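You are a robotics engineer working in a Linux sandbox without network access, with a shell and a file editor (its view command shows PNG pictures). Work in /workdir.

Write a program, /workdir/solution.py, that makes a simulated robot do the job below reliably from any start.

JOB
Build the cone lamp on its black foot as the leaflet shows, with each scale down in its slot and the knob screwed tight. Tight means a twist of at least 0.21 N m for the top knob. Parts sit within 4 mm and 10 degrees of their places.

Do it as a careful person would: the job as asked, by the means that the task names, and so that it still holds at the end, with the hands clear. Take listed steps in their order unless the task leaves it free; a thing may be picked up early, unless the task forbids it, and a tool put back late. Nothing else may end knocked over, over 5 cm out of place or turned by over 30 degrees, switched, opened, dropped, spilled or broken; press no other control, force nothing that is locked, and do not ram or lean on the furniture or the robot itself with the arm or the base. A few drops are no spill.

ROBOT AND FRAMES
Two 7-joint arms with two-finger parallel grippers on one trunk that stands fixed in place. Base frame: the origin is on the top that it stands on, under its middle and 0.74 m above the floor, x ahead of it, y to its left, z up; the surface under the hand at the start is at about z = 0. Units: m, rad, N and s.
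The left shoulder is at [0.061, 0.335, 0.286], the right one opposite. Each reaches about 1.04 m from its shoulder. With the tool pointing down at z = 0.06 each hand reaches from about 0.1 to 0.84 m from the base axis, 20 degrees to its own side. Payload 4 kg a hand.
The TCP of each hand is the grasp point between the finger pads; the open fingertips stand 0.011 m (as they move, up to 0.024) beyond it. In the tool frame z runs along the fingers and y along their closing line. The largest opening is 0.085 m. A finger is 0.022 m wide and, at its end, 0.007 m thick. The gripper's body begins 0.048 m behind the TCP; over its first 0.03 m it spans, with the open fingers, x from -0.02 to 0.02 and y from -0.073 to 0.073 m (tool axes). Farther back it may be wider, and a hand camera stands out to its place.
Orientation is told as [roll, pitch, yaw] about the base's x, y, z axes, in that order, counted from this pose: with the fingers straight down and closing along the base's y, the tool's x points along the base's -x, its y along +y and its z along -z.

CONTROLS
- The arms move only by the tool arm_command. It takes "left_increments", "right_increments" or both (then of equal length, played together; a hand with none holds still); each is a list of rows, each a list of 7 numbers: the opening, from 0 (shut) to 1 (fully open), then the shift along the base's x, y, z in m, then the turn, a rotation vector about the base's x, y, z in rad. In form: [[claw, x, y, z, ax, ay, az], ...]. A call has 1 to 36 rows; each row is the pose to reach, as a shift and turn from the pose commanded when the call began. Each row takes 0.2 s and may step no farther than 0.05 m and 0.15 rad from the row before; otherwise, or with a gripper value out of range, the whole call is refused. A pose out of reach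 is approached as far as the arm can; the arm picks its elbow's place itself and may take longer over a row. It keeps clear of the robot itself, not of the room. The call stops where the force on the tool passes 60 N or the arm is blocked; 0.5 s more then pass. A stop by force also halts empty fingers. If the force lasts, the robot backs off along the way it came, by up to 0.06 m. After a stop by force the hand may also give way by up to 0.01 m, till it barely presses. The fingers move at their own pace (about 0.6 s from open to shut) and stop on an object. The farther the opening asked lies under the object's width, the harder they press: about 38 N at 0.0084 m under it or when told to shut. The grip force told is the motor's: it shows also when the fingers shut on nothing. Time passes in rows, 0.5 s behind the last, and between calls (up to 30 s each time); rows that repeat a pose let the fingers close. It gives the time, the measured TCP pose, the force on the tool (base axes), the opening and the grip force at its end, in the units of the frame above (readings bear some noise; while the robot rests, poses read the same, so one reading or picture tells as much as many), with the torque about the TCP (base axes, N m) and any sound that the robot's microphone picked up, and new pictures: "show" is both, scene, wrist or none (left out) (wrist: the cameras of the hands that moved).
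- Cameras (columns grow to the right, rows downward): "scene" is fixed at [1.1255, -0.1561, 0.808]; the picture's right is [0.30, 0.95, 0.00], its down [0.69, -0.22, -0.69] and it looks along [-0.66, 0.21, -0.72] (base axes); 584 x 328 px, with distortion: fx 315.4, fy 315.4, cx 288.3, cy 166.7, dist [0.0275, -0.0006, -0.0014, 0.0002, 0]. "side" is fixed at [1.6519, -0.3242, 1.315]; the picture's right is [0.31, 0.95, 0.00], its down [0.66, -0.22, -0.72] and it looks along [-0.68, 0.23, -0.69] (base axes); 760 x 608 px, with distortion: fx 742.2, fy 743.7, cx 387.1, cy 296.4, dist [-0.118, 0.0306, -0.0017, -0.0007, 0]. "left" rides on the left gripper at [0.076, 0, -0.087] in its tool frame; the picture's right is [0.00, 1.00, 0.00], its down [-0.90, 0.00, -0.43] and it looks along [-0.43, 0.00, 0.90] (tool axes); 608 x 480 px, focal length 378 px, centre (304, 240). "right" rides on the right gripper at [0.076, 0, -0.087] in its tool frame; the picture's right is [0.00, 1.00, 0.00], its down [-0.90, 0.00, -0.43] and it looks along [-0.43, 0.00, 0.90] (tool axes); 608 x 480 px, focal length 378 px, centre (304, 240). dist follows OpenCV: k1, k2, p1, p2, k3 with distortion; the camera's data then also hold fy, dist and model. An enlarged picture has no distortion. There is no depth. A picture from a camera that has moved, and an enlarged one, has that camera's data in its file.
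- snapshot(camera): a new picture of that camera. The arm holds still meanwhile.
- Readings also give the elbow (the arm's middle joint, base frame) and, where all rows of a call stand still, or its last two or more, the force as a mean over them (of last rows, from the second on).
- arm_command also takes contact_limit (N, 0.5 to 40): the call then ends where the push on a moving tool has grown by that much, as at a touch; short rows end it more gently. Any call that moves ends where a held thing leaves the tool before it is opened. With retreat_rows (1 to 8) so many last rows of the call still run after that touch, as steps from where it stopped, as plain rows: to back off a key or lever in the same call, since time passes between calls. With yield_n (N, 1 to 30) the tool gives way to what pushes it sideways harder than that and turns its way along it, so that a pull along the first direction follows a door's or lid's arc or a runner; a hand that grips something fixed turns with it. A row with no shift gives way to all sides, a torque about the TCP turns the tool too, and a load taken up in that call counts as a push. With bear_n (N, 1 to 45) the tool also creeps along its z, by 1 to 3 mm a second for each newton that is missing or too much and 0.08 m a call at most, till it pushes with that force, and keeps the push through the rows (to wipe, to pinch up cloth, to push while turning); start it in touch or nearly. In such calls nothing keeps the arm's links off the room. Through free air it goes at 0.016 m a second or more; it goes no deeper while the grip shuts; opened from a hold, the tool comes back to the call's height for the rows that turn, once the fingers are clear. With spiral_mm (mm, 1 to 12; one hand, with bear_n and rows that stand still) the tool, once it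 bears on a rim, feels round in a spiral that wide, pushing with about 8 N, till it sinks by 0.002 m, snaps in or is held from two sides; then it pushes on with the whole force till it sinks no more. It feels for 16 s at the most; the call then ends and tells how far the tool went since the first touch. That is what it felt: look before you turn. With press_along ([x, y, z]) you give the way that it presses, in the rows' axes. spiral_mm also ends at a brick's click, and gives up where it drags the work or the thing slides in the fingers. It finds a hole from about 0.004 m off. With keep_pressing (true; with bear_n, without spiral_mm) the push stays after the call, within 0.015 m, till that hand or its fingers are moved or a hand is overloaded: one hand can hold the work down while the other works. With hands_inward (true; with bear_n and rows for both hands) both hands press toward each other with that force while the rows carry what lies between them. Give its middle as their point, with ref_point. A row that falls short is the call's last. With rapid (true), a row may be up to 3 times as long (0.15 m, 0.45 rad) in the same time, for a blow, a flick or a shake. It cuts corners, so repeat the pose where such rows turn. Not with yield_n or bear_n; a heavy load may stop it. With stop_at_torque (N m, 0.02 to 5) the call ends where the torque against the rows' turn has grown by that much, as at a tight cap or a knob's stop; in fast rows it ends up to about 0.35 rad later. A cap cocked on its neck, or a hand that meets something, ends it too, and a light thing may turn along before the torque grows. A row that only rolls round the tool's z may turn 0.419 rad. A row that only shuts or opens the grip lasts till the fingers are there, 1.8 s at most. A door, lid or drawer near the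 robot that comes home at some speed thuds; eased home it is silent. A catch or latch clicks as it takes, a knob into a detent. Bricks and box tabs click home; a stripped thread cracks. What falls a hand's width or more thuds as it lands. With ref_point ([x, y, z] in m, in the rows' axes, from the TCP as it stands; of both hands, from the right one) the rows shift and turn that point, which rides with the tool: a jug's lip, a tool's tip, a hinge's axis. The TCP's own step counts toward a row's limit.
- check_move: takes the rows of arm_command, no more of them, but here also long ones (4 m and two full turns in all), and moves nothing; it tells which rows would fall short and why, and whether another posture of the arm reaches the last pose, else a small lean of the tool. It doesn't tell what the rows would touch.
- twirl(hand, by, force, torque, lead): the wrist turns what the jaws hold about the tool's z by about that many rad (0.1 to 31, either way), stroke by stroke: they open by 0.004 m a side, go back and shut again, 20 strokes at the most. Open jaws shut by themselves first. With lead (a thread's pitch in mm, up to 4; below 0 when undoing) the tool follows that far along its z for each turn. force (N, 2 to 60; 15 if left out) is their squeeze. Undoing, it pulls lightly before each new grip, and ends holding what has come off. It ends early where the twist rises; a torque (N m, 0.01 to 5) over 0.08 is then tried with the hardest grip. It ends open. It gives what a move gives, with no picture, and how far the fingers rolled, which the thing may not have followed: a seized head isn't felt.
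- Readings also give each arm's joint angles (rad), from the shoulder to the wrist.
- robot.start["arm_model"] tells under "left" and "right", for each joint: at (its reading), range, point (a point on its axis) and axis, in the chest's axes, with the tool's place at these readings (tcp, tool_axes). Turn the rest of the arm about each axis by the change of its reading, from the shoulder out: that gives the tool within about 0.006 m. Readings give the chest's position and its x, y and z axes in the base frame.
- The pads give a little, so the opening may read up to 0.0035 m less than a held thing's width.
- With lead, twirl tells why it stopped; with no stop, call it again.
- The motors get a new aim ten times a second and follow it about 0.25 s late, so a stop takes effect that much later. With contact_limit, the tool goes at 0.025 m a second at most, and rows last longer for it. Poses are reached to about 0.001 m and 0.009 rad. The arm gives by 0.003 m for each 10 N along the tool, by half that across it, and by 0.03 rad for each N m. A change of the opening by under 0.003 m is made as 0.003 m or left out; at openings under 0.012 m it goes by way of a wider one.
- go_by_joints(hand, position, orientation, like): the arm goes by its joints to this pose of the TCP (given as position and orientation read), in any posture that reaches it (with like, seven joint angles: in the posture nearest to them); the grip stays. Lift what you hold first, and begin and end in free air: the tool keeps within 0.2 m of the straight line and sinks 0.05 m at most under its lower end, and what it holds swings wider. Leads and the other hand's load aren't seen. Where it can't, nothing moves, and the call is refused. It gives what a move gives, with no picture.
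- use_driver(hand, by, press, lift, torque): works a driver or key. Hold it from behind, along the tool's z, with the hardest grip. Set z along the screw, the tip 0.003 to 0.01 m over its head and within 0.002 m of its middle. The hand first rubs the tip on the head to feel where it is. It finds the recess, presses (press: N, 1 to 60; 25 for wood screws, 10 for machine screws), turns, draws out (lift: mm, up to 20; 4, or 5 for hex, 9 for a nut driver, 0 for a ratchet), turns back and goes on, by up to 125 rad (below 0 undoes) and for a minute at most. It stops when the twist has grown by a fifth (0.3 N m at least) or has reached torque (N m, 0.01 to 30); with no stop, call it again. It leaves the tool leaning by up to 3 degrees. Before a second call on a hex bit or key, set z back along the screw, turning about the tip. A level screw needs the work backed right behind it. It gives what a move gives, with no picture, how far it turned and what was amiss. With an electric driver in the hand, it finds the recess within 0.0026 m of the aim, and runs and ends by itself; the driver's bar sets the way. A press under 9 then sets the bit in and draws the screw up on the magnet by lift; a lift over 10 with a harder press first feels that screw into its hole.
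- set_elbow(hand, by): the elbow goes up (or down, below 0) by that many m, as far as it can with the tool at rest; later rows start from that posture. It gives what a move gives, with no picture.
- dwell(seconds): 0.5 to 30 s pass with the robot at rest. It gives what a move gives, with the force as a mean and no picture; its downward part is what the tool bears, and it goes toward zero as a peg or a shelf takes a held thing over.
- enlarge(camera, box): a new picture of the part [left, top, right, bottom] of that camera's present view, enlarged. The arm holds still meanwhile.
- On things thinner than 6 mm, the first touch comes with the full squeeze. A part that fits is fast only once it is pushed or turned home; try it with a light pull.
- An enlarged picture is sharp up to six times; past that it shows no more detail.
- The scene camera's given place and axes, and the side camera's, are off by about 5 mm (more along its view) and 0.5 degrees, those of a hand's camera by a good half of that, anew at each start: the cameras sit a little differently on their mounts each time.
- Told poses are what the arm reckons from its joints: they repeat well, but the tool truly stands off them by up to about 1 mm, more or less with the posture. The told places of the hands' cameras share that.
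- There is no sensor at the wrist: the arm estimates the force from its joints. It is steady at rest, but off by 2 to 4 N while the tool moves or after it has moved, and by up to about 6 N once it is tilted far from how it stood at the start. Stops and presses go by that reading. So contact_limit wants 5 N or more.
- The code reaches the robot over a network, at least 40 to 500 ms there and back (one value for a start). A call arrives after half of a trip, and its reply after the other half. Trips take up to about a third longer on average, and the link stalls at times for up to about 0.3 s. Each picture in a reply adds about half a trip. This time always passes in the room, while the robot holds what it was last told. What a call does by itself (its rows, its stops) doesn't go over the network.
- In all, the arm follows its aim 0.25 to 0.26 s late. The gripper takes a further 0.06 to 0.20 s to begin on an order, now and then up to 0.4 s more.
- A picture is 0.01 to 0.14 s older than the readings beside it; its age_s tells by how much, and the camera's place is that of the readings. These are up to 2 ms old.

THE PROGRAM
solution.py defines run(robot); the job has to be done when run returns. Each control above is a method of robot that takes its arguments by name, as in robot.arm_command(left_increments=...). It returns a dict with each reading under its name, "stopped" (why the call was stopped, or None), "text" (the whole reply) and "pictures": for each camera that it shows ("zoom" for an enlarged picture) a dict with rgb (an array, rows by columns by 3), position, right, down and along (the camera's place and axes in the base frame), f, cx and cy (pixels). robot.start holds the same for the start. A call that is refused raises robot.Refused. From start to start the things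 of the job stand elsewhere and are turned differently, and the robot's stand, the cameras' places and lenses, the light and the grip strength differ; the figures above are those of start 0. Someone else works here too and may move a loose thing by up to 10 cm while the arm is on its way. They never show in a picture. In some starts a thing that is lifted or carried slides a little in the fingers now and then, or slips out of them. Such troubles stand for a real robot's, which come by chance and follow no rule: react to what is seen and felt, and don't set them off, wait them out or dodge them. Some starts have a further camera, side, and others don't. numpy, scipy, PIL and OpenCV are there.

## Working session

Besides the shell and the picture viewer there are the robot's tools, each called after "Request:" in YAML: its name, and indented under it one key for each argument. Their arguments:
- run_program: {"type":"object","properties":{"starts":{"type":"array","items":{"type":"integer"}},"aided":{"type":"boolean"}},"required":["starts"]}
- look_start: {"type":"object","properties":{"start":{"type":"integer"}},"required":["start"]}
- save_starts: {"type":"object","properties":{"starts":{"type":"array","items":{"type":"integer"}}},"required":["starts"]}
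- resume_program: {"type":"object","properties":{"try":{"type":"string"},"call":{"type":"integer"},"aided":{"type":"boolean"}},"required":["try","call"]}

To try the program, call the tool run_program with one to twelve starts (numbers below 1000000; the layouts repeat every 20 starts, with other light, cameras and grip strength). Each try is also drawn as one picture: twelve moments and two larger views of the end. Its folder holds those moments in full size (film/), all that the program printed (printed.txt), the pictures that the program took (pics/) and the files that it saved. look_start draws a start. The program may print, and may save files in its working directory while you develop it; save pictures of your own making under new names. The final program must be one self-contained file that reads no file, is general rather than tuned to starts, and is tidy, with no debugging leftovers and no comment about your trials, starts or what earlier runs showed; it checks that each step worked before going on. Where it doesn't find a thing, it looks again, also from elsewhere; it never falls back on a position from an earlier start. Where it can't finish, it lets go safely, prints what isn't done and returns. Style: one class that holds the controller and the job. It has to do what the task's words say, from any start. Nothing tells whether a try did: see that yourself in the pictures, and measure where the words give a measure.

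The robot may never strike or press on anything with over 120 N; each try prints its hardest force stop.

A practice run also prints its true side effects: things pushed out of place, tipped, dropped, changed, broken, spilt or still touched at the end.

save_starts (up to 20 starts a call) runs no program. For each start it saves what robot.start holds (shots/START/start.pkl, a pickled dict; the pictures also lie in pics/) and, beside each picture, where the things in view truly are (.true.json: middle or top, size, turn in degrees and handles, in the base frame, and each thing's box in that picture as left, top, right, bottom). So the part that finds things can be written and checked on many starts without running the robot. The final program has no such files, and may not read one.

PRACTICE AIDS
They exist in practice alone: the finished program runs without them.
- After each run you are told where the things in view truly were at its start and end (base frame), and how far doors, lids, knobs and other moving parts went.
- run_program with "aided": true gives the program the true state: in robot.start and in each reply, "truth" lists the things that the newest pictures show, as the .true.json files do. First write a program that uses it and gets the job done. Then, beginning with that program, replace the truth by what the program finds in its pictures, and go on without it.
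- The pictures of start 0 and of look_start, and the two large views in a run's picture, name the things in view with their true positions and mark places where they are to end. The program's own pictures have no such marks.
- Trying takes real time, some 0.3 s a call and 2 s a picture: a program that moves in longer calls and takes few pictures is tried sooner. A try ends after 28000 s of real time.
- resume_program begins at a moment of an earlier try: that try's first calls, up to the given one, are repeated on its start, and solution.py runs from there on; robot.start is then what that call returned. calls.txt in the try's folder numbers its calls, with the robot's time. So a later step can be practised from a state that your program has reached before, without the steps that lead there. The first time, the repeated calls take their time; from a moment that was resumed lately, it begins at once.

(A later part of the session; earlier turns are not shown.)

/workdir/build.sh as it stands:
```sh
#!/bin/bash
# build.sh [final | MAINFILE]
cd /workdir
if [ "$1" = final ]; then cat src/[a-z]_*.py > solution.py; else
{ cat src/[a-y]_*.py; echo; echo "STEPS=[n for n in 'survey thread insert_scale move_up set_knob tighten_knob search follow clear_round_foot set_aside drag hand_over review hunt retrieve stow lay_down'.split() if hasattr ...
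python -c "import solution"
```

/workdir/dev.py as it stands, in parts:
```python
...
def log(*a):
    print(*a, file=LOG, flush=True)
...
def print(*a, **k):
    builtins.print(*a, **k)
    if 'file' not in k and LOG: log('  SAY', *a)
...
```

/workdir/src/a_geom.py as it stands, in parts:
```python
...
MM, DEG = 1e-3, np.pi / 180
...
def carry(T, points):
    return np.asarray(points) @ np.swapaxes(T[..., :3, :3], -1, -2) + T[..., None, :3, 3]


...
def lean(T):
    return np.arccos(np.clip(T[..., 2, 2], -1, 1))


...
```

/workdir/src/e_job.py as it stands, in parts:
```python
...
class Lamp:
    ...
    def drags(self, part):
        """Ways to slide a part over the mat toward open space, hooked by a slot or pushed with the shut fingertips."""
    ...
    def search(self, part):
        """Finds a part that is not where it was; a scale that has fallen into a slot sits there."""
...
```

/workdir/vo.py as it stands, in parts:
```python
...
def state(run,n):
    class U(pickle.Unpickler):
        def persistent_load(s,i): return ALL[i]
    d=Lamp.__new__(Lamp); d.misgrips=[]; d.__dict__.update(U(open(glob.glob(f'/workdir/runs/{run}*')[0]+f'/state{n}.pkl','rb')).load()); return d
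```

```bash
cd /workdir && cat > t30.py <<'E'
from vo import *
import re,time
for run,key,pat in (('034_start57','ring','clear_round_foot  #(\\d+)'),('032_start37','ring','clear_round_foot  #(\\d+)'),('044_start119','knob','drag knob #(\\d+)')):
    n=int(re.search(pat,open(f'runs/{run}/log.txt').read())[1]); d=state(run,n)
    part=d.rings[2] if key=='ring' else d.knob
    if key=='knob': part.T[2,3]=.01
    t=time.time(); r=sorted(d.drags(part),key=lambda c:c.cost)
    print(run,carry(inv(d.kit),part.T[None,:3,3])*1000,round(time.time()-t,1))
    for b in r[:4]: print(f'  {b.cost:.1f} {b.hand.name} hooked {b.hooked} way {b.way@d.kit[:3,:3]*1000} lean {180-lean(b.ends[0])/DEG:.0f}')
E
python t30.py; grep -A12 '^clear_round' runs/034_start57/log.txt | cut -c1-170
```

```text
034_start57 [[-134.89  -59.75   10.88]] 5.7
  16.6 left hooked True way [ 51.83 193.17   0.  ] lean 35
  19.8 left hooked True way [ 34.63 -20.01   0.  ] lean 35
  20.0 left hooked True way [28.29 28.27  0.  ] lean 35
  21.5 right hooked True way [28.29 28.27  0.  ] lean 35
032_start37 [[-135.43  -60.26   12.19]] 5.7
  16.6 left hooked True way [ 52.09 193.1    0.  ] lean 35
  20.7 left hooked True way [28.33 28.24  0.  ] lean 35
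  22.2 right hooked True way [28.33 28.24  0.  ] lean 35
  22.3 right hooked True way [ 19.94 -34.67   0.  ] lean 35
044_start119 [[-106.12  -33.67   10.  ]] 3.0
  24.7 left hooked False way [ -0.08 -60.     0.  ] lean 62
  28.7 left hooked False way [-30.07 -51.92   0.  ] lean 45
  118.4 left hooked False way [0. 0. 0.] lean 45
  119.4 left hooked False way [0. 0. 0.] lean 45
clear_round_foot  #61 t=97 cpu=11
   plan medium ring at [ 572.4 -164.7   10.1] yaw 4.4 lean 0.8: right cost 0.1 tool lean 24 lift [ 0.  0. 45.] posture [ 0.5  1.  -2.1]
   plan small ring at [329.2  53.5  10.9] yaw 64.7 lean 1.5: left cost 94.1 tool lean 20 lift [-27.3 -69.9  12. ] posture [ 0.4  0.8 -2.5]
set_aside small ring #61 t=97 cpu=12
   plan small ring at [329.2  53.5  10.9] yaw 64.7 lean 1.5: left cost 72.2 tool lean 49 lift [ 23.1 -32.2  45. ] posture [ 0.1  1.7 -3. ]
drag small ring #61 t=97 cpu=13
    locate small ring v16 [ 0.1 -0.9  0.4 -1.5 -0.4 -0.2] share 0.89 n 110
    refine small ring v16 [ 0.  0. -0.  0.  0.  0.] share 0.88 n 111
    locate small ring v16 [-0.   0.  -0.   0.   0.   0.1] share 0.87 n 111
      #67 arm_command stopped in row 10 (left hand): touch []
    feel #67 False off [ 0.5 -0.9  5.3] F [-1.1 -1.8  0.6] M [ 1.5 -0.8 -2.9]
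search small ring #69 t=128 cpu=20
    detect small ring v17 [329.1  33.5  13.3] yaw 60.7 lean 1.7 share 0.92 n 146
--
clear_round_foot  #97 t=183 cpu=22
   plan medium ring at [ 572.4 -164.7   10.1] yaw 4.4 lean 0.8: right cost 0.1 tool lean 24 lift [ 0.  0. 45.] posture [ 0.5  1.  -2.1]
   plan small ring at [524.3 114.3  30.1] yaw -165.1 lean 0.3: left cost 0.1 tool lean 0 lift [ 0.  0. 45.] posture [ 0.   0.8 -0.7]
   plan knob at [609.4  83.2   8.2] yaw 20.1 lean 5.5: left cost 0.1 tool lean 5 lift [ 0.  0. 45.] posture [-0.   1.2  2.4]
thread sleeve #97 t=183 cpu=23
   plan sleeve at [541.6  12.9   9.8] yaw -4.0 lean 0.7: left cost 0.4 tool lean 60 lift [ 0.  0. 45.] posture [-0.9  1.6  2.4]
   plan sleeve at [541.6  12.9   9.8] yaw -4.0 lean 0.7: left cost 0.4 tool lean 60 lift [ 0.  0. 45.] posture [-0.9  1.6  2.4]
    locate sleeve v21 [-0.4  1.1  0.   0.3  0.6 -0.2] share 0.75 n 156
    feel #102 True off [0.2 0.1 0.3] F [-1.5 -2.3 -2.6] M [-1.6 -1.   1.8]
    grip True w 33.9 f 32.3 F [-0.8 -2.  -0.5]
    feel #104 True off [0.9 0.3 0.3] F [-1.9 -1.2 -2.4] M [-1.7 -3.6  1.7]
    locate foot v22 [-1.4 -0.6 -0.3 -0.1 -0.1  0. ] share 0.52 n 84
    refine held v23 [ 0.  -0.5  0.3 -0.1  0.1 -0.1] share 0.78 n 155
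```

```bash
cd /workdir; ./build.sh x10.py
```

```text
(no output)
```

Request:
run_program:
  starts: [120,122,124,127,131,132,133,137]

```text
start 120: the program ran to its end; ended at 2086 s after 1120 calls; force stops 0; side effects: none; picture: runs/047_start120/film.png
truly, at the start (base frame, m): light sleeve middle [0.453, 0.088, 0.052], turned -139.0 degrees; large lamp ring middle [0.622, -0.077, 0.029], turned 141.0 degrees; large veneer scale middle [0.743, -0.135, 0.069], turned 135.0 degrees; large veneer scale middle [0.673, -0.206, 0.069], turned 135.0 degrees; large veneer scale middle [0.602, -0.277, 0.069], turned 135.0 degrees; large veneer scale middle [0.791, -0.183, 0.069], turned -45.0 degrees; large veneer scale middle [0.72, -0.253, 0.069], turned -45.0 degrees; large veneer scale middle [0.65, -0.324, 0.069], turned -45.0 degrees; medium lamp ring middle [0.482, -0.194, 0.027], turned -125.0 degrees; medium veneer scale middle [0.28, 0.328, 0.078], turned 135.0 degrees; medium veneer scale middle [0.209, 0.258, 0.078], turned 135.0 degrees; medium veneer scale middle [0.138, 0.187, 0.078], turned 135.0 degrees; medium veneer scale middle [0.335, 0.273, 0.078], turned -45.0 degrees; medium veneer scale middle [0.265, 0.202, 0.078], turned -45.0 degrees; medium veneer scale middle [0.194, 0.131, 0.078], turned -45.0 degrees; small lamp ring middle [0.545, 0.146, 0.014], turned -18.0 degrees
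truly, at the end (base frame, m): light sleeve middle [0.439, -0.029, 0.072], turned -125.0 degrees; large lamp ring middle [0.439, -0.028, 0.134], turned 136.0 degrees; large veneer scale middle [0.378, -0.046, 0.092], turned -164.0 degrees; large veneer scale middle [0.5, -0.011, 0.092], turned 16.0 degrees; large veneer scale middle [0.455, 0.033, 0.092], turned 76.0 degrees; large veneer scale middle [0.393, 0.016, 0.092], turned 136.0 degrees; large veneer scale middle [0.423, -0.09, 0.092], turned -105.0 degrees; large veneer scale middle [0.485, -0.073, 0.092], turned -44.0 degrees; medium lamp ring middle [0.439, -0.028, 0.172], turned -45.0 degrees; medium veneer scale middle [0.423, 0.029, 0.141], turned 106.0 degrees; medium veneer scale middle [0.48, 0.013, 0.141], turned 45.0 degrees; medium veneer scale middle [0.496, -0.043, 0.141], turned -14.0 degrees; medium veneer scale middle [0.453, -0.086, 0.141], turned -77.0 degrees; medium veneer scale middle [0.397, -0.07, 0.141], turned -135.0 degrees; medium veneer scale middle [0.381, -0.013, 0.141], turned 164.0 degrees; small lamp ring middle [0.439, -0.028, 0.194], turned 75.0 degrees

start 122: the program ran to its end; ended at 2972 s after 1334 calls; force stops 0; side effects: none; picture: runs/047_start122/film.png
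truly, at the start (base frame, m): light sleeve middle [0.541, 0.059, 0.052], turned 26.0 degrees; large lamp ring middle [0.651, -0.064, 0.029], turned 135.0 degrees; large veneer scale middle [0.743, -0.135, 0.069], turned 135.0 degrees; large veneer scale middle [0.673, -0.206, 0.069], turned 135.0 degrees; large veneer scale middle [0.602, -0.277, 0.069], turned 135.0 degrees; large veneer scale middle [0.791, -0.183, 0.069], turned -45.0 degrees; large veneer scale middle [0.72, -0.253, 0.069], turned -45.0 degrees; large veneer scale middle [0.65, -0.324, 0.069], turned -45.0 degrees; medium lamp ring middle [0.52, -0.18, 0.027], turned 50.0 degrees; medium veneer scale middle [0.28, 0.328, 0.078], turned 135.0 degrees; medium veneer scale middle [0.209, 0.258, 0.078], turned 135.0 degrees; medium veneer scale middle [0.138, 0.187, 0.078], turned 135.0 degrees; medium veneer scale middle [0.335, 0.273, 0.078], turned -45.0 degrees; medium veneer scale middle [0.265, 0.202, 0.078], turned -45.0 degrees; medium veneer scale middle [0.194, 0.131, 0.078], turned -45.0 degrees; small lamp ring middle [0.537, 0.158, 0.014], turned 51.0 degrees
truly, at the end (base frame, m): light sleeve middle [0.438, -0.029, 0.071], turned 21.0 degrees; large lamp ring middle [0.439, -0.028, 0.134], turned -164.0 degrees; large veneer scale middle [0.377, -0.045, 0.092], turned -164.0 degrees; large veneer scale middle [0.5, -0.011, 0.092], turned 16.0 degrees; large veneer scale middle [0.485, -0.072, 0.092], turned -42.0 degrees; large veneer scale middle [0.393, 0.016, 0.092], turned 135.0 degrees; large veneer scale middle [0.423, -0.09, 0.092], turned -102.0 degrees; large veneer scale middle [0.454, 0.034, 0.092], turned 76.0 degrees; medium lamp ring middle [0.439, -0.028,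 0.171], turned 14.0 degrees; medium veneer scale middle [0.495, -0.045, 0.141], turned -16.0 degrees; medium veneer scale middle [0.453, -0.086, 0.141], turned -77.0 degrees; medium veneer scale middle [0.396, -0.069, 0.141], turned -136.0 degrees; medium veneer scale middle [0.382, -0.011, 0.141], turned 163.0 degrees; medium veneer scale middle [0.425, 0.029, 0.141], turned 103.0 degrees; medium veneer scale middle [0.482, 0.012, 0.141], turned 43.0 degrees; small lamp ring middle [0.438, -0.028, 0.194], turned 15.0 degrees

start 124: the program ran to its end; ended at 1893 s after 954 calls; force stops 0; side effects: none; picture: runs/047_start124/film.png
truly, at the start (base frame, m): light sleeve middle [0.601, 0.028, 0.052], turned 135.0 degrees; large lamp ring middle [0.679, -0.038, 0.029], turned 123.0 degrees; large veneer scale middle [0.743, -0.135, 0.069], turned 135.0 degrees; large veneer scale middle [0.673, -0.206, 0.069], turned 135.0 degrees; large veneer scale middle [0.602, -0.277, 0.069], turned 135.0 degrees; large veneer scale middle [0.791, -0.183, 0.069], turned -45.0 degrees; large veneer scale middle [0.72, -0.253, 0.069], turned -45.0 degrees; large veneer scale middle [0.65, -0.324, 0.069], turned -45.0 degrees; medium lamp ring middle [0.52, -0.158, 0.027], turned -97.0 degrees; medium veneer scale middle [0.28, 0.328, 0.078], turned 135.0 degrees; medium veneer scale middle [0.209, 0.258, 0.078], turned 135.0 degrees; medium veneer scale middle [0.138, 0.187, 0.078], turned 135.0 degrees; medium veneer scale middle [0.335, 0.273, 0.078], turned -45.0 degrees; medium veneer scale middle [0.265, 0.202, 0.078], turned -45.0 degrees; medium veneer scale middle [0.194, 0.131, 0.078], turned -45.0 degrees; small lamp ring middle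 [0.565, 0.117, 0.014], turned -59.0 degrees
truly, at the end (base frame, m): light sleeve middle [0.438, -0.028, 0.071], turned 127.0 degrees; large lamp ring middle [0.439, -0.028, 0.134], turned 75.0 degrees; large veneer scale middle [0.377, -0.044, 0.092], turned -165.0 degrees; large veneer scale middle [0.5, -0.012, 0.092], turned 15.0 degrees; large veneer scale middle [0.422, -0.09, 0.092], turned -104.0 degrees; large veneer scale middle [0.393, 0.017, 0.092], turned 136.0 degrees; large veneer scale middle [0.455, 0.033, 0.092], turned 74.0 degrees; large veneer scale middle [0.483, -0.073, 0.092], turned -45.0 degrees; medium lamp ring middle [0.439, -0.028, 0.171], turned -164.0 degrees; medium veneer scale middle [0.455, -0.085, 0.141], turned -74.0 degrees; medium veneer scale middle [0.479, 0.015, 0.141], turned 47.0 degrees; medium veneer scale middle [0.496, -0.042, 0.141], turned -14.0 degrees; medium veneer scale middle [0.381, -0.014, 0.141], turned 166.0 degrees; medium veneer scale middle [0.397, -0.071, 0.141], turned -134.0 degrees; medium veneer scale middle [0.422, 0.029, 0.141], turned 106.0 degrees; small lamp ring middle [0.439, -0.028, 0.194], turned -105.0 degrees

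start 127: the program ran to its end; ended at 1809 s after 975 calls; force stops 0; side effects: none; picture: runs/047_start127/film.png
truly, at the start (base frame, m): light sleeve middle [0.479, 0.223, 0.052], turned -56.0 degrees; large lamp ring middle [0.625, -0.112, 0.029], turned -37.0 degrees; large veneer scale middle [0.743, -0.135, 0.069], turned 135.0 degrees; large veneer scale middle [0.673, -0.206, 0.069], turned 135.0 degrees; large veneer scale middle [0.602, -0.277, 0.069], turned 135.0 degrees; large veneer scale middle [0.791, -0.183, 0.069], turned -45.0 degrees; large veneer scale middle [0.72, -0.253, 0.069], turned -45.0 degrees; large veneer scale middle [0.65, -0.324, 0.069], turned -45.0 degrees; medium lamp ring middle [0.504, -0.189, 0.027], turned 150.0 degrees; medium veneer scale middle [0.28, 0.328, 0.078], turned 135.0 degrees; medium veneer scale middle [0.209, 0.258, 0.078], turned 135.0 degrees; medium veneer scale middle [0.138, 0.187, 0.078], turned 135.0 degrees; medium veneer scale middle [0.335, 0.273, 0.078], turned -45.0 degrees; medium veneer scale middle [0.265, 0.202, 0.078], turned -45.0 degrees; medium veneer scale middle [0.194, 0.131, 0.078], turned -45.0 degrees; small lamp ring middle [0.556, 0.055, 0.014], turned -167.0 degrees
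truly, at the end (base frame, m): light sleeve middle [0.44, -0.03, 0.071], turned -84.0 degrees; large lamp ring middle [0.439, -0.03, 0.134], turned -10.0 degrees; large veneer scale middle [0.376, -0.019, 0.092], turned 172.0 degrees; large veneer scale middle [0.398, -0.079, 0.092], turned -131.0 degrees; large veneer scale middle [0.48, 0.018, 0.092], turned 50.0 degrees; large veneer scale middle [0.418, 0.03, 0.092], turned 110.0 degrees; large veneer scale middle [0.502, -0.042, 0.092], turned -12.0 degrees; large veneer scale middle [0.46, -0.09, 0.092], turned -71.0 degrees; medium lamp ring middle [0.439, -0.03, 0.171], turned 48.0 degrees; medium veneer scale middle [0.395, 0.008, 0.141], turned 140.0 degrees; medium veneer scale middle [0.483, -0.07, 0.141], turned -42.0 degrees; medium veneer scale middle [0.383, -0.05, 0.141], turned -160.0 degrees; medium veneer scale middle [0.427, -0.088, 0.141], turned -102.0 degrees; medium veneer scale middle [0.451, 0.028, 0.141], turned 78.0 degrees; medium veneer scale middle [0.495, -0.012, 0.141], turned 18.0 degrees; small lamp ring middle [0.439, -0.03, 0.194], turned -132.0 degrees

start 131: the program ran to its end; ended at 2887 s after 1263 calls; force stops 0; side effects: lamp knob on the floor; picture: runs/047_start131/film.png
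truly, at the start (base frame, m): light sleeve middle [0.564, -0.01, 0.052], turned -106.0 degrees; large lamp ring middle [0.651, -0.064, 0.029], turned 135.0 degrees; large veneer scale middle [0.743, -0.135, 0.069], turned 135.0 degrees; large veneer scale middle [0.673, -0.206, 0.069], turned 135.0 degrees; large veneer scale middle [0.602, -0.277, 0.069], turned 135.0 degrees; large veneer scale middle [0.791, -0.183, 0.069], turned -45.0 degrees; large veneer scale middle [0.72, -0.254, 0.069], turned -45.0 degrees; large veneer scale middle [0.65, -0.324, 0.069], turned -45.0 degrees; medium lamp ring middle [0.515, -0.216, 0.027], turned 140.0 degrees; medium veneer scale middle [0.28, 0.328, 0.078], turned 135.0 degrees; medium veneer scale middle [0.209, 0.258, 0.078], turned 135.0 degrees; medium veneer scale middle [0.138, 0.187, 0.078], turned 135.0 degrees; medium veneer scale middle [0.335, 0.273, 0.078], turned -45.0 degrees; medium veneer scale middle [0.265, 0.202, 0.078], turned -45.0 degrees; medium veneer scale middle [0.194, 0.131, 0.078], turned -45.0 degrees; small lamp ring middle [0.6, 0.07, 0.014], turned -171.0 degrees
truly, at the end (base frame, m): light sleeve middle [0.439, -0.029, 0.072], turned -119.0 degrees; large lamp ring middle [0.439, -0.028, 0.134], turned -165.0 degrees; large veneer scale middle [0.378, -0.046, 0.092], turned -164.0 degrees; large veneer scale middle [0.454, 0.033, 0.092], turned 76.0 degrees; large veneer scale middle [0.423, -0.09, 0.092], turned -105.0 degrees; large veneer scale middle [0.394, 0.016, 0.092], turned 136.0 degrees; large veneer scale middle [0.5, -0.012, 0.092], turned 15.0 degrees; large veneer scale middle [0.484, -0.073, 0.092], turned -45.0 degrees; medium lamp ring middle [0.439, -0.029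, 0.172], turned 75.0 degrees; medium veneer scale middle [0.496, -0.045, 0.141], turned -15.0 degrees; medium veneer scale middle [0.481, 0.013, 0.141], turned 44.0 degrees; medium veneer scale middle [0.424, 0.029, 0.141], turned 105.0 degrees; medium veneer scale middle [0.382, -0.013, 0.141], turned 165.0 degrees; medium veneer scale middle [0.397, -0.071, 0.141], turned -134.0 degrees; medium veneer scale middle [0.453, -0.086, 0.141], turned -76.0 degrees; small lamp ring middle [0.439, -0.028, 0.194], turned -105.0 degrees
giveup the knob was not found

start 132: the program ran to its end; ended at 4285 s after 2180 calls; force stops 0; side effects: none; picture: runs/047_start132/film.png
truly, at the start (base frame, m): light sleeve middle [0.599, 0.026, 0.052], turned -148.0 degrees; large lamp ring middle [0.65, -0.081, 0.029], turned 117.0 degrees; large veneer scale middle [0.708, -0.171, 0.069], turned 135.0 degrees; large veneer scale middle [0.637, -0.241, 0.069], turned 135.0 degrees; large veneer scale middle [0.567, -0.312, 0.069], turned 135.0 degrees; large veneer scale middle [0.756, -0.218, 0.069], turned -45.0 degrees; large veneer scale middle [0.685, -0.289, 0.069], turned -45.0 degrees; large veneer scale middle [0.614, -0.36, 0.069], turned -45.0 degrees; medium lamp ring middle [0.547, -0.176, 0.027], turned -60.0 degrees; medium veneer scale middle [0.245, 0.293, 0.078], turned 135.0 degrees; medium veneer scale middle [0.174, 0.222, 0.078], turned 135.0 degrees; medium veneer scale middle [0.103, 0.151, 0.078], turned 135.0 degrees; medium veneer scale middle [0.3, 0.237, 0.078], turned -45.0 degrees; medium veneer scale middle [0.229, 0.167, 0.078], turned -45.0 degrees; medium veneer scale middle [0.159, 0.096, 0.078], turned -45.0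 degrees; small lamp ring middle [0.513, 0.046, 0.014], turned 135.0 degrees
truly, at the end (base frame, m): light sleeve middle [0.403, -0.063, 0.072], turned -179.0 degrees; large lamp ring middle [0.403, -0.063, 0.134], turned -165.0 degrees; large veneer scale middle [0.342, -0.08, 0.092], turned -165.0 degrees; large veneer scale middle [0.358, -0.018, 0.092], turned 135.0 degrees; large veneer scale middle [0.448, -0.108, 0.092], turned -45.0 degrees; large veneer scale middle [0.387, -0.124, 0.092], turned -106.0 degrees; large veneer scale middle [0.419, -0.001, 0.092], turned 75.0 degrees; large veneer scale middle [0.465, -0.046, 0.092], turned 15.0 degrees; medium lamp ring middle [0.403, -0.063, 0.172], turned -46.0 degrees; medium veneer scale middle [0.46, -0.079, 0.141], turned -15.0 degrees; medium veneer scale middle [0.388, -0.006, 0.141], turned 105.0 degrees; medium veneer scale middle [0.361, -0.105, 0.141], turned -135.0 degrees; medium veneer scale middle [0.346, -0.047, 0.141], turned 163.0 degrees; medium veneer scale middle [0.445, -0.022, 0.141], turned 44.0 degrees; medium veneer scale middle [0.418, -0.121, 0.141], turned -75.0 degrees; small lamp ring middle [0.401, 0.051, 0.014], turned 76.0 degrees
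giveup there is no way to bring the small ring to its place

start 133: the program ran to its end; ended at 3965 s after 2150 calls; force stops 0; side effects: none; picture: runs/047_start133/film.png
truly, at the start (base frame, m): light sleeve middle [0.635, 0.069, 0.052], turned -137.0 degrees; large lamp ring middle [0.651, -0.064, 0.029], turned 135.0 degrees; large veneer scale middle [0.743, -0.135, 0.069], turned 135.0 degrees; large veneer scale middle [0.673, -0.206, 0.069], turned 135.0 degrees; large veneer scale middle [0.602, -0.277, 0.069], turned 135.0 degrees; large veneer scale middle [0.791, -0.183, 0.069], turned -45.0 degrees; large veneer scale middle [0.72, -0.253, 0.069], turned -45.0 degrees; large veneer scale middle [0.65, -0.324, 0.069], turned -45.0 degrees; medium lamp ring middle [0.541, -0.173, 0.027], turned 135.0 degrees; medium veneer scale middle [0.28, 0.328, 0.078], turned 135.0 degrees; medium veneer scale middle [0.209, 0.258, 0.078], turned 135.0 degrees; medium veneer scale middle [0.138, 0.187, 0.078], turned 135.0 degrees; medium veneer scale middle [0.335, 0.273, 0.078], turned -45.0 degrees; medium veneer scale middle [0.265, 0.202, 0.078], turned -45.0 degrees; medium veneer scale middle [0.194, 0.131, 0.078], turned -45.0 degrees; small lamp ring middle [0.409, 0.124, 0.014], turned 113.0 degrees
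truly, at the end (base frame, m): light sleeve middle [0.438, -0.028, 0.072], turned -149.0 degrees; large lamp ring middle [0.438, -0.028, 0.134], turned -166.0 degrees; large veneer scale middle [0.376, -0.043, 0.092], turned -165.0 degrees; large veneer scale middle [0.482, -0.074, 0.092], turned -46.0 degrees; large veneer scale middle [0.456, 0.033, 0.092], turned 74.0 degrees; large veneer scale middle [0.394, 0.018, 0.092], turned 134.0 degrees; large veneer scale middle [0.421, -0.089, 0.092], turned -106.0 degrees; large veneer scale middle [0.5, -0.012, 0.092], turned 14.0 degrees; medium lamp ring middle [0.438, -0.028, 0.172], turned 75.0 degrees; medium veneer scale middle [0.381, -0.013, 0.141], turned 165.0 degrees; medium veneer scale middle [0.423, 0.029, 0.141], turned 105.0 degrees; medium veneer scale middle [0.48, 0.014, 0.141], turned 45.0 degrees; medium veneer scale middle [0.495, -0.043, 0.141], turned -14.0 degrees; medium veneer scale middle [0.396, -0.07, 0.141], turned -135.0 degrees; medium veneer scale middle [0.453, -0.085, 0.141], turned -75.0 degrees; small lamp ring middle [0.437, 0.087, 0.014], turned -46.0 degrees
giveup there is no way to bring the small ring to its place

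start 137: the program ran to its end; ended at 3067 s after 1602 calls; force stops 0; side effects: none; picture: runs/047_start137/film.png
truly, at the start (base frame, m): light sleeve middle [0.54, 0.013, 0.052], turned 175.0 degrees; large lamp ring middle [0.651, -0.064, 0.029], turned 135.0 degrees; large veneer scale middle [0.743, -0.135, 0.069], turned 135.0 degrees; large veneer scale middle [0.673, -0.206, 0.069], turned 135.0 degrees; large veneer scale middle [0.602, -0.277, 0.069], turned 135.0 degrees; large veneer scale middle [0.791, -0.183, 0.069], turned -45.0 degrees; large veneer scale middle [0.72, -0.253, 0.069], turned -45.0 degrees; large veneer scale middle [0.65, -0.324, 0.069], turned -45.0 degrees; medium lamp ring middle [0.572, -0.165, 0.027], turned -56.0 degrees; medium veneer scale middle [0.28, 0.328, 0.078], turned 135.0 degrees; medium veneer scale middle [0.209, 0.258, 0.078], turned 135.0 degrees; medium veneer scale middle [0.138, 0.187, 0.078], turned 135.0 degrees; medium veneer scale middle [0.335, 0.273, 0.078], turned -45.0 degrees; medium veneer scale middle [0.265, 0.202, 0.078], turned -45.0 degrees; medium veneer scale middle [0.194, 0.131, 0.078], turned -45.0 degrees; small lamp ring middle [0.329, 0.053, 0.014], turned 64.0 degrees
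truly, at the end (base frame, m): light sleeve middle [0.439, -0.028, 0.072], turned 175.0 degrees; large lamp ring middle [0.439, -0.028, 0.134], turned -166.0 degrees; large veneer scale middle [0.377, -0.043, 0.092], turned -166.0 degrees; large veneer scale middle [0.5, -0.013, 0.092], turned 14.0 degrees; large veneer scale middle [0.457, 0.033, 0.092], turned 74.0 degrees; large veneer scale middle [0.394, 0.018, 0.092], turned 135.0 degrees; large veneer scale middle [0.421, -0.089, 0.092], turned -106.0 degrees; large veneer scale middle [0.483, -0.074, 0.092], turned -47.0 degrees; medium lamp ring middle [0.439, -0.028, 0.172], turned -105.0 degrees; medium veneer scale middle [0.454, -0.085, 0.141], turned -75.0 degrees; medium veneer scale middle [0.397, -0.07, 0.141], turned -135.0 degrees; medium veneer scale middle [0.423, 0.029, 0.141], turned 106.0 degrees; medium veneer scale middle [0.382, -0.013, 0.141], turned 164.0 degrees; medium veneer scale middle [0.496, -0.043, 0.141], turned -14.0 degrees; medium veneer scale middle [0.481, 0.014, 0.141], turned 45.0 degrees; small lamp ring middle [0.439, -0.028, 0.194], turned 15.0 degrees
giveup the knob was not found
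```

```bash
cd /workdir; for s in 132 133 137; do echo == $s; grep -E '^(ROUND|DROP|RECOV|GIVE|   drags|   proof|  SAY|hand_over|lay_down|end|Trace)' runs/047_start$s/log.txt | cut -c1-140 | head -32; done
```

```text
== 132
ROUND small ring 0
DROP small ring [402.5  49.  231.9] yaw -44.6 lean 0.0 kit [[-80.4  39.7 231.9]]
  SAY Trying again: the small ring slipped out of the fingers.
   proof small ring [402.3  49.7   9.2] yaw 76.9 lean 2.2 kit [[-81.1  40.    9.2]] moved 5.8 0.85
   drags small ring kit [[-81.1  40.    9.2]] cost 3.2 left hooked True way [99.1 98.9  0. ] lean 45
   proof small ring [402.3  49.3   8.8] yaw 76.5 lean 3.9 kit [[-80.8  39.9   8.8]] moved 3.6 0.86
   drags small ring kit [[-80.8  39.9   8.8]] cost 3.3 left hooked True way [99.1 98.9  0. ] lean 45
   proof small ring [402.4  49.4   9.4] yaw 75.7 lean 2.8 kit [[-80.8  40.    9.4]] moved 3.2 0.85
   drags small ring kit [[-80.8  40.    9.4]] cost 3.2 left hooked True way [99.1 98.9  0. ] lean 45
   proof small ring [402.3  49.4   9.1] yaw 76.3 lean 3.0 kit [[-80.9  39.9   9.1]] moved 3.7 0.86
   drags small ring kit [[-80.9  39.9   9.1]] cost 3.2 left hooked True way [99.1 98.9  0. ] lean 45
   proof small ring [402.2  49.4   9.2] yaw 75.9 lean 2.9 kit [[-80.9  39.9   9.2]] moved 3.1 0.85
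   drags small ring kit [[-80.9  39.9   9.2]] cost 3.3 left hooked True way [99.1 98.9  0. ] lean 45
   proof small ring [402.   49.5   8.9] yaw 76.9 lean 2.7 kit [[-81.1  39.7   8.9]] moved 3.8 0.86
  SAY Trying again: there is no way to bring the small ring to its place.
   drags small ring kit [[-81.1  39.7   8.9]] cost 3.3 left hooked True way [99.1 98.9  0. ] lean 45
   proof small ring [402.3  49.2   8.9] yaw 75.7 lean 4.1 kit [[-80.7  39.8   8.9]] moved 3.9 0.85
   drags small ring kit [[-80.7  39.8   8.9]] cost 3.3 left hooked True way [99.1 98.9  0. ] lean 45
   proof small ring [401.9  49.6   8.8] yaw 75.6 lean 2.6 kit [[-81.3  39.8   8.8]] moved 3.6 0.86
   drags small ring kit [[-81.3  39.8   8.8]] cost 3.3 left hooked True way [99.1 98.9  0. ] lean 45
   proof small ring [402.1  49.5   8.9] yaw 75.5 lean 2.9 kit [[-81.1  39.8   8.9]] moved 3.5 0.85
   drags small ring kit [[-81.1  39.8   8.9]] cost 3.3 left hooked True way [99.1 98.9  0. ] lean 45
   proof small ring [401.9  49.6   9.2] yaw 76.6 lean 2.2 kit [[-81.2  39.8   9.2]] moved 3.0 0.86
   drags small ring kit [[-81.2  39.8   9.2]] cost 3.3 left hooked True way [99.1 98.9  0. ] lean 45
   proof small ring [402.4  49.9   9.5] yaw 76.5 lean 1.4 kit [[-81.1  40.3   9.5]] moved 2.4 0.85
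  SAY Trying again: there is no way to bring the small ring to its place.
   drags small ring kit [[-81.1  40.3   9.5]] cost 3.2 left hooked True way [99.1 98.9  0. ] lean 45
   proof small ring [402.3  49.7   9.1] yaw 76.2 lean 3.7 kit [[-81.   40.1   9.1]] moved 3.4 0.86
   drags small ring kit [[-81.   40.1   9.1]] cost 3.2 left hooked True way [99.1 98.9  0. ] lean 45
   proof small ring [401.5  49.8   9. ] yaw 75.6 lean 1.4 kit [[-81.6  39.6   9. ]] moved 3.3 0.85
   drags small ring kit [[-81.6  39.6   9. ]] cost 3.3 left hooked True way [99.1 98.9  0. ] lean 45
   proof small ring [402.2  49.8   9.6] yaw 76.6 lean 2.5 kit [[-81.1  40.1   9.6]] moved 3.0 0.85
== 133
hand_over knob #101 t=158 cpu=15
  SAY Trying again: the medium scale slipped out of the fingers.
   proof medium scale [319.9 288.5 105.7] yaw -45.2 lean 11.8 kit [[-306.8  100.7  105.7]] moved 0.8 0.71
ROUND small ring 0
DROP small ring [438.1  84.7 231.5] yaw -44.9 lean 0.2 kit [[-79.2  39.6 231.5]]
  SAY Trying again: the small ring slipped out of the fingers.
   proof small ring [437.3  87.5   9.4] yaw 74.1 lean 0.8 kit [[-81.8  41.1   9.4]] moved 4.0 0.90
   drags small ring kit [[-81.8  41.1   9.4]] cost 3.1 left hooked True way [99.2 98.8  0. ] lean 45
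   proof small ring [437.4  87.4   9.1] yaw 74.2 lean 0.7 kit [[-81.7  41.1   9.1]] moved 4.2 0.89
   drags small ring kit [[-81.7  41.1   9.1]] cost 3.1 left hooked True way [99.2 98.8  0. ] lean 45
   proof small ring [437.2  87.2   9.2] yaw 74.2 lean 0.8 kit [[-81.7  40.8   9.2]] moved 4.8 0.89
   drags small ring kit [[-81.7  40.8   9.2]] cost 3.1 left hooked True way [99.2 98.8  0. ] lean 45
   proof small ring [437.3  87.5   9.2] yaw 74.3 lean 0.7 kit [[-81.7  41.1   9.2]] moved 4.7 0.89
   drags small ring kit [[-81.7  41.1   9.2]] cost 3.1 left hooked True way [99.2 98.8  0. ] lean 45
   proof small ring [437.2  87.2   9.2] yaw 74.1 lean 0.7 kit [[-81.7  40.8   9.2]] moved 4.0 0.88
   drags small ring kit [[-81.7  40.8   9.2]] cost 3.1 left hooked True way [99.2 98.8  0. ] lean 45
   proof small ring [437.2  87.4   9.2] yaw 74.2 lean 0.8 kit [[-81.8  40.9   9.2]] moved 4.2 0.88
  SAY Trying again: there is no way to bring the small ring to its place.
   drags small ring kit [[-81.8  40.9   9.2]] cost 3.1 left hooked True way [99.2 98.8  0. ] lean 45
   proof small ring [437.1  87.3   9.1] yaw 74.0 lean 0.7 kit [[-81.8  40.8   9.1]] moved 4.6 0.89
   drags small ring kit [[-81.8  40.8   9.1]] cost 3.1 left hooked True way [99.2 98.8  0. ] lean 45
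   proof small ring [437.1  87.4   9.2] yaw 74.1 lean 0.6 kit [[-81.8  40.9   9.2]] moved 4.5 0.89
   drags small ring kit [[-81.8  40.9   9.2]] cost 3.1 left hooked True way [99.2 98.8  0. ] lean 45
   proof small ring [437.4  87.3   9.2] yaw 74.2 lean 0.8 kit [[-81.6  41.1   9.2]] moved 4.1 0.88
   drags small ring kit [[-81.6  41.1   9.2]] cost 3.1 left hooked True way [99.2 98.8  0. ] lean 45
   proof small ring [437.2  87.5   9.2] yaw 74.1 lean 0.8 kit [[-81.8  41.    9.2]] moved 4.7 0.89
   drags small ring kit [[-81.8  41.    9.2]] cost 3.1 left hooked True way [99.2 98.8  0. ] lean 45
   proof small ring [437.3  87.4   9.1] yaw 74.1 lean 0.5 kit [[-81.7  41.    9.1]] moved 4.5 0.88
  SAY Trying again: there is no way to bring the small ring to its place.
   drags small ring kit [[-81.7  41.    9.1]] cost 3.1 left hooked True way [99.2 98.8  0. ] lean 45
   proof small ring [437.1  87.4   9.3] yaw 74.1 lean 0.7 kit [[-81.9  40.9   9.3]] moved 4.4 0.89
   drags small ring kit [[-81.9  40.9   9.3]] cost 3.1 left hooked True way [99.2 98.8  0. ] lean 45
== 137
   drags small ring kit [[-135.3  -60.1   10.9]] cost 17.5 left hooked True way [ 31.  115.9   0. ] lean 35
   proof small ring [424.8 101.5   8.6] yaw 105.8 lean 0.1 kit [[-101.9   41.7    8.6]] moved 6.3 0.86
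ROUND small ring 0
DROP small ring [ 439.  -140.9  250.5] yaw -45.0 lean 0.2 kit [[  79.6 -119.5  250.5]]
  SAY Trying again: the small ring slipped out of the fingers.
   proof small ring [ 438.8 -141.6    9. ] yaw 76.4 lean 0.7 kit [[  79.9 -120.2    9. ]] moved 3.4 0.89
RECOVERED
ROUND small ring 1
DROP small ring [510.1  53.9 252.2] yaw 88.2 lean 1.7 kit [[ -7.9  68.5 252.2]]
  SAY Trying again: the small ring slipped out of the fingers.
   proof small ring [500.9  44.2   9. ] yaw 86.7 lean 1.1 kit [[-7.6 55.1  9. ]] moved 4.0 0.85
RECOVERED
ROUND small ring 2
   proof small ring [567.9   2.    8.6] yaw 87.6 lean 0.6 kit [[69.6 72.6  8.6]] moved 2.4 0.89
DROP small ring [571.3   1.2 255. ] yaw 87.3 lean 9.9 kit [[ 72.6  74.5 255. ]]
  SAY Trying again: the small ring slipped out of the fingers.
   proof small ring [573.2  -2.3   8.8] yaw 85.3 lean 0.4 kit [[76.5 73.3  8.8]] moved 6.0 0.89
RECOVERED
ROUND knob 0
DROP knob [439.4 -28.9 232.3] yaw 15.2 lean 0.1 kit [[  0.6 -40.1 232.3]]
  SAY Trying again: the knob slipped out of the fingers.
  SAY Trying again: the knob was not found.
   proof knob [280.  106.4  15.6] yaw 115.4 lean 121.7 kit [[-207.8  -57.2   15.6]] moved 8.0 0.15
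   proof knob [351.6 176.1  20.3] yaw 98.6 lean 121.2 kit [[-206.5   42.8   20.3]] moved 8.6 0.26
  SAY Trying again: the knob was not found.
  SAY Trying again: the knob was not found.
   proof knob [278.8 104.3  21.3] yaw 107.7 lean 119.7 kit [[-207.1  -59.5   21.3]] moved 5.2 0.15
  SAY Trying again: the knob was not found.
   proof knob [367.9 188.4  25.6] yaw -152.9 lean 123.6 kit [[-203.6   62.9   25.6]] moved 3.5 0.37
   proof knob [360.6 185.5  20.7] yaw -155.5 lean 121.4 kit [[-206.7   55.8   20.7]] moved 7.7 0.26
   drags knob kit [[-200.1   62.7   25.6]] cost 121.9 left hooked False way [0. 0. 0.] lean 25
  SAY Trying again: the knob was not found.
```

```bash
cd /workdir && grep -A9 -m2 '   drags' runs/047_start132/log.txt | cut -c1-170; grep -A9 -m1 '   drags' runs/047_start133/log.txt | cut -c1-170; grep -A8 '^DROP knob' runs/047_start137/log.txt | cut -c1-170;  for s in 120 122 124 127 131; do echo == $s; grep -E '^(DROP|GIVE|   drags|   proof|  SAY|hand_over|lay_down|end|Trace)' runs/047_start$s/log.txt | grep -v slipped | cut -c1-140 | head -22; done
```

```text
   drags small ring kit [[-81.1  40.    9.2]] cost 3.2 left hooked True way [99.1 98.9  0. ] lean 45
    locate small ring v77 [ 2.6 -1.1  0.7  1.1 -2.1 -1. ] share 0.82 n 204
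    refine small ring v77 [-0.   0.  -0.   0.  -0.  -0.1] share 0.82 n 204
    locate small ring v77 [-0.  0. -0.  0. -0. -0.] share 0.82 n 204
      #556 arm_command stopped in row 8 (left hand): touch []
    feel #556 False off [ 0.6 -1.5 20.9] F [ 1.7 -1.2  0.7] M [ 3.   3.5 -1.3]
    feel #558 True off [-0.9  0.1 -0.4] F [ 0.5  0.2 -0.6] M [ 0.   3.1 -0.7]
search small ring #560 t=937 cpu=38
    detect small ring v78 [403.3  49.9  12.3] yaw 74.7 lean 0.7 share 0.89 n 204
    refine small ring v82 [-0.8  0.7 -3.5 -4.1  1.9  1.8] share 0.43 n 722
--
   drags small ring kit [[-80.8  39.9   8.8]] cost 3.3 left hooked True way [99.1 98.9  0. ] lean 45
    locate small ring v83 [ 3.4 -0.9  1.3  3.6 -1.9 -0.5] share 0.82 n 204
    refine small ring v83 [ 0. -0.  0.  0. -0. -0.] share 0.82 n 204
    locate small ring v83 [ 0. -0.  0.  0. -0.  0.] share 0.82 n 204
      #599 arm_command stopped in row 7 (left hand): touch []
    feel #599 False off [ 1.9 -1.  22. ] F [ 2.  -1.3  0.4] M [ 1.8  1.8 -2.5]
    feel #601 True off [-0.4  0.3 -0.5] F [-0.4  0.6 -0.4] M [-0.3  0.8  0.2]
search small ring #603 t=1026 cpu=48
    detect small ring v84 [403.3  49.8  12.5] yaw 74.9 lean 0.8 share 0.88 n 204
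    refine small ring v88 [-0.6  0.8 -3.1 -3.1  0.9  0.8] share 0.41 n 719
   drags small ring kit [[-81.8  41.1   9.4]] cost 3.1 left hooked True way [99.2 98.8  0. ] lean 45
    locate small ring v96 [ 0.5 -1.1  0.2  0.4 -0.5  0.2] share 0.89 n 204
    refine small ring v96 [ 0. -0.  0. -0. -0.  0.] share 0.89 n 204
    locate small ring v96 [ 0. -0.  0. -0.  0.  0.] share 0.89 n 204
      #679 arm_command stopped in row 9 (left hand): touch []
    feel #679 False off [ 2.3 -3.  17.1] F [-0.7 -1.   1.4] M [1.6 1.2 0.3]
    feel #681 True off [ 2.  -2.  -0.3] F [ 0.  -0.3  0.1] M [0.7 3.  0. ]
search small ring #683 t=1091 cpu=56
    detect small ring v97 [438.3  87.3  13.3] yaw 73.8 lean 0.3 share 0.93 n 204
    refine small ring v101 [-0.2  0.9 -4.1  0.   0.8  0.4] share 0.82 n 503
DROP knob [439.4 -28.9 232.3] yaw 15.2 lean 0.1 kit [[  0.6 -40.1 232.3]]
  SAY Trying again: the knob slipped out of the fingers.
search knob #907 t=1463 cpu=56
    detect knob v126 [420.5 210.6   5.4] yaw 8.8 lean 3.4 share 0.39 n 91
    tumbled knob v130 [0. 0. 0.] [0. 0. 0.] weight 0.00 share 0.00 n 0
    detect knob v130 [369.5 -75.5  19.9] yaw 32.2 lean 75.3 share 0.49 n 172
    tumbled knob v130 [0. 0. 0.] [0. 0. 0.] weight 0.00 share 0.00 n 0
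    detect knob v130 [369.5 -75.5  19.9] yaw 32.2 lean 75.3 share 0.49 n 172
    tumbled knob v133 [0. 0. 0.] [0. 0. 0.] weight 0.00 share 0.00 n 0
== 120
DROP small ring [480.1 105.4 249.9] yaw 121.7 lean 0.3 kit [[-66.   83.8 249.9]]
   proof small ring [481.6 105.4   9.8] yaw 3.5 lean 1.2 kit [[-64.9  84.9   9.8]] moved 4.8 0.85
DROP small ring [439.5 -28.8 232. ] yaw 75.0 lean 0.3 kit [[  0.3 -39.7 232. ]]
   proof small ring [659.7  33.   28.9] yaw 148.6 lean 88.6 kit [[112.1 159.7  28.9]] moved 9.5 0.43
  SAY Trying again: the small ring was not found.
  SAY Trying again: the small ring was not found.
  SAY Trying again: the small ring was not found.
  SAY Trying again: the small ring was not found.
  SAY Trying again: the small ring was not found.
   proof small ring [683.5   9.6  19.2] yaw 133.0 lean 90.9 kit [[145.5 160.   19.2]] moved 7.8 0.37
Traceback (most recent call last):
end #1120 t=2086 cpu=535
== 122
DROP small ring [467.8 105.4 250.3] yaw 109.3 lean 0.2 kit [[-73.3  75.5 250.3]]
   proof small ring [464.8 105.   28.4] yaw 103.6 lean 46.2 kit [[-75.2  73.1  28.4]] moved 1.2 0.82
lay_down  #565 t=1161 cpu=40
   proof small ring [ 593.9 -157.1    7.9] yaw 2.7 lean 0.3 kit [[201.3 -21.4   7.9]] moved 5.9 0.90
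  SAY Trying again: the right hand was stopped on its way.
   proof small ring [ 599.7 -159.1    8. ] yaw 3.9 lean 0.8 kit [[206.9 -18.7   8. ]] moved 5.8 0.90
DROP small ring [ 594.  -155.5  192.3] yaw -44.8 lean 0.2 kit [[200.2 -20.1 192.3]]
   proof small ring [ 592.5 -154.9    8.2] yaw 75.9 lean 0.3 kit [[198.7 -20.8   8.2]] moved 5.1 0.90
  SAY Trying again: the left hand was stopped on its way.
   proof small ring [599.8  39.1   8.9] yaw 104.8 lean 0.7 kit [[ 67.  121.8   8.9]] moved 1.2 0.94
DROP small ring [437.5  51.6 232.4] yaw 135.3 lean 0.2 kit [[-56.8  16.1 232.4]]
   proof small ring [464.1  83.3   8.4] yaw 98.8 lean 1.8 kit [[-60.3  57.2   8.4]] moved 2.2 0.23
   proof small ring [462.4  82.6  24.3] yaw -14.4 lean 34.1 kit [[-61.   55.6  24.3]] moved 1.5 0.89
DROP knob [449.6 106.4 250.3] yaw -29.8 lean 0.1 kit [[-86.9  63.4 250.3]]
   proof knob [449.3 105.3   7.7] yaw 3.5 lean 0.3 kit [[-86.4  62.3   7.7]] moved 1.2 0.86
DROP knob [608.9  12.9 251. ] yaw 95.3 lean 6.6 kit [[ 91.8 109.7 251. ]]
   proof knob [651.8 -26.1  41.9] yaw 11.0 lean 179.8 kit [[149.8 112.3  41.9]] moved 3.3 0.60
hand_over knob #1085 t=2254 cpu=79
DROP knob [495.5  66.7 250.6] yaw 142.7 lean 2.4 kit [[-26.4  67.6 250.6]]
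   proof knob [494.3  66.5   7.8] yaw 19.4 lean 0.5 kit [[-27.1  66.7   7.8]] moved 1.9 0.86
DROP knob [475.4  80.1 249.7] yaw -117.2 lean 1.0 kit [[-50.1  62.9 249.7]]
   proof knob [475.   79.9   7.7] yaw 6.9 lean 0.2 kit [[-50.3  62.6   7.7]] moved 1.0 0.87
== 124
DROP knob [439.5 -28.7 232. ] yaw 15.3 lean 0.3 kit [[  0.8 -39.9 232. ]]
   proof knob [439.  -28.  204.8] yaw 19.0 lean 0.2 kit [[ -0.  -39.8 204.8]] moved 0.8 0.86
DROP knob [566.1  71.7 250.5] yaw -75.2 lean 0.3 kit [[ 19.7 120.5 250.5]]
   proof knob [567.1  72.    9.2] yaw -7.5 lean 0.2 kit [[ 20.2 121.5   9.2]] moved 7.4 0.86
DROP knob [506.8  80.5 250.1] yaw -83.4 lean 1.1 kit [[-28.5  85.  250.1]]
   proof knob [507.4  79.9   9.1] yaw -6.7 lean 0.8 kit [[-27.7  84.9   9.1]] moved 8.3 0.85
DROP knob [574.8  52.2 250.5] yaw -36.5 lean 1.7 kit [[ 39.6 112.8 250.5]]
   proof knob [574.7  52.    9.3] yaw 18.3 lean 0.2 kit [[ 39.7 112.7   9.3]] moved 7.3 0.87
end #954 t=1893 cpu=58
== 127
   proof sleeve [478.6 223.1   8.4] yaw 1.6 lean 0.0 kit [[-148.3  166.7    8.4]] moved 0.3 0.80
DROP knob [437.5  72.4 233.2] yaw 75.4 lean 0.3 kit [[-71.7  30.5 233.2]]
   proof knob [437.3  73.9   8.2] yaw -4.0 lean 0.8 kit [[-72.9  31.5   8.2]] moved 4.1 0.84
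DROP knob [502.1  78.1 249.7] yaw -83.1 lean 0.9 kit [[-29.7  79.9 249.7]]
   proof knob [500.8  77.5   8.2] yaw -4.7 lean 1.2 kit [[-30.2  78.6   8.2]] moved 6.2 0.85
DROP knob [481.8  80.1 249.9] yaw -118.3 lean 1.0 kit [[-45.6  67.1 249.9]]
   proof knob [481.1  79.8   8.5] yaw 4.5 lean 1.3 kit [[-45.9  66.4   8.5]] moved 6.0 0.85
DROP knob [501.5  70.1 250.8] yaw -97.6 lean 3.1 kit [[-24.5  73.8 250.8]]
   proof knob [500.3  70.2   8.2] yaw 3.9 lean 0.4 kit [[-25.5  73.1   8.2]] moved 5.2 0.85
end #975 t=1809 cpu=62
== 131
DROP knob [ 468.2 -138.   249.5] yaw 14.8 lean 0.4 kit [[ 98.3 -96.4 249.5]]
   proof knob [ 466.9 -137.6    8.9] yaw -3.2 lean 0.6 kit [[ 97.2 -96.9   8.9]] moved 7.9 0.82
DROP knob [439.7  50.4 232.9] yaw 14.8 lean 0.3 kit [[-55.2  16.5 232.9]]
   proof knob [327.9 107.4  15. ] yaw 133.5 lean 58.5 kit [[-174.5  -22.5   15. ]] moved 5.9 0.31
  SAY Trying again: the knob was not found.
  SAY Trying again: the knob was not found.
   proof knob [324.1 117.4   0.2] yaw 135.9 lean 58.7 kit [[-184.3  -18.1    0.2]] moved 7.3 0.19
  SAY Trying again: the knob was not found.
  SAY Trying again: the knob was not found.
  SAY Trying again: the knob was not found.
  SAY Trying again: the knob was not found.
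   proof knob [405.9 230.4  20.9] yaw 94.5 lean 109.3 kit [[-206.6  119.6   20.9]] moved 7.2 0.12
   proof knob [337.  115.7  15.8] yaw 136.0 lean 59.1 kit [[-174.   -10.2   15.8]] moved 4.7 0.28
GIVEUP the knob was not found
end #1263 t=2887 cpu=587
```

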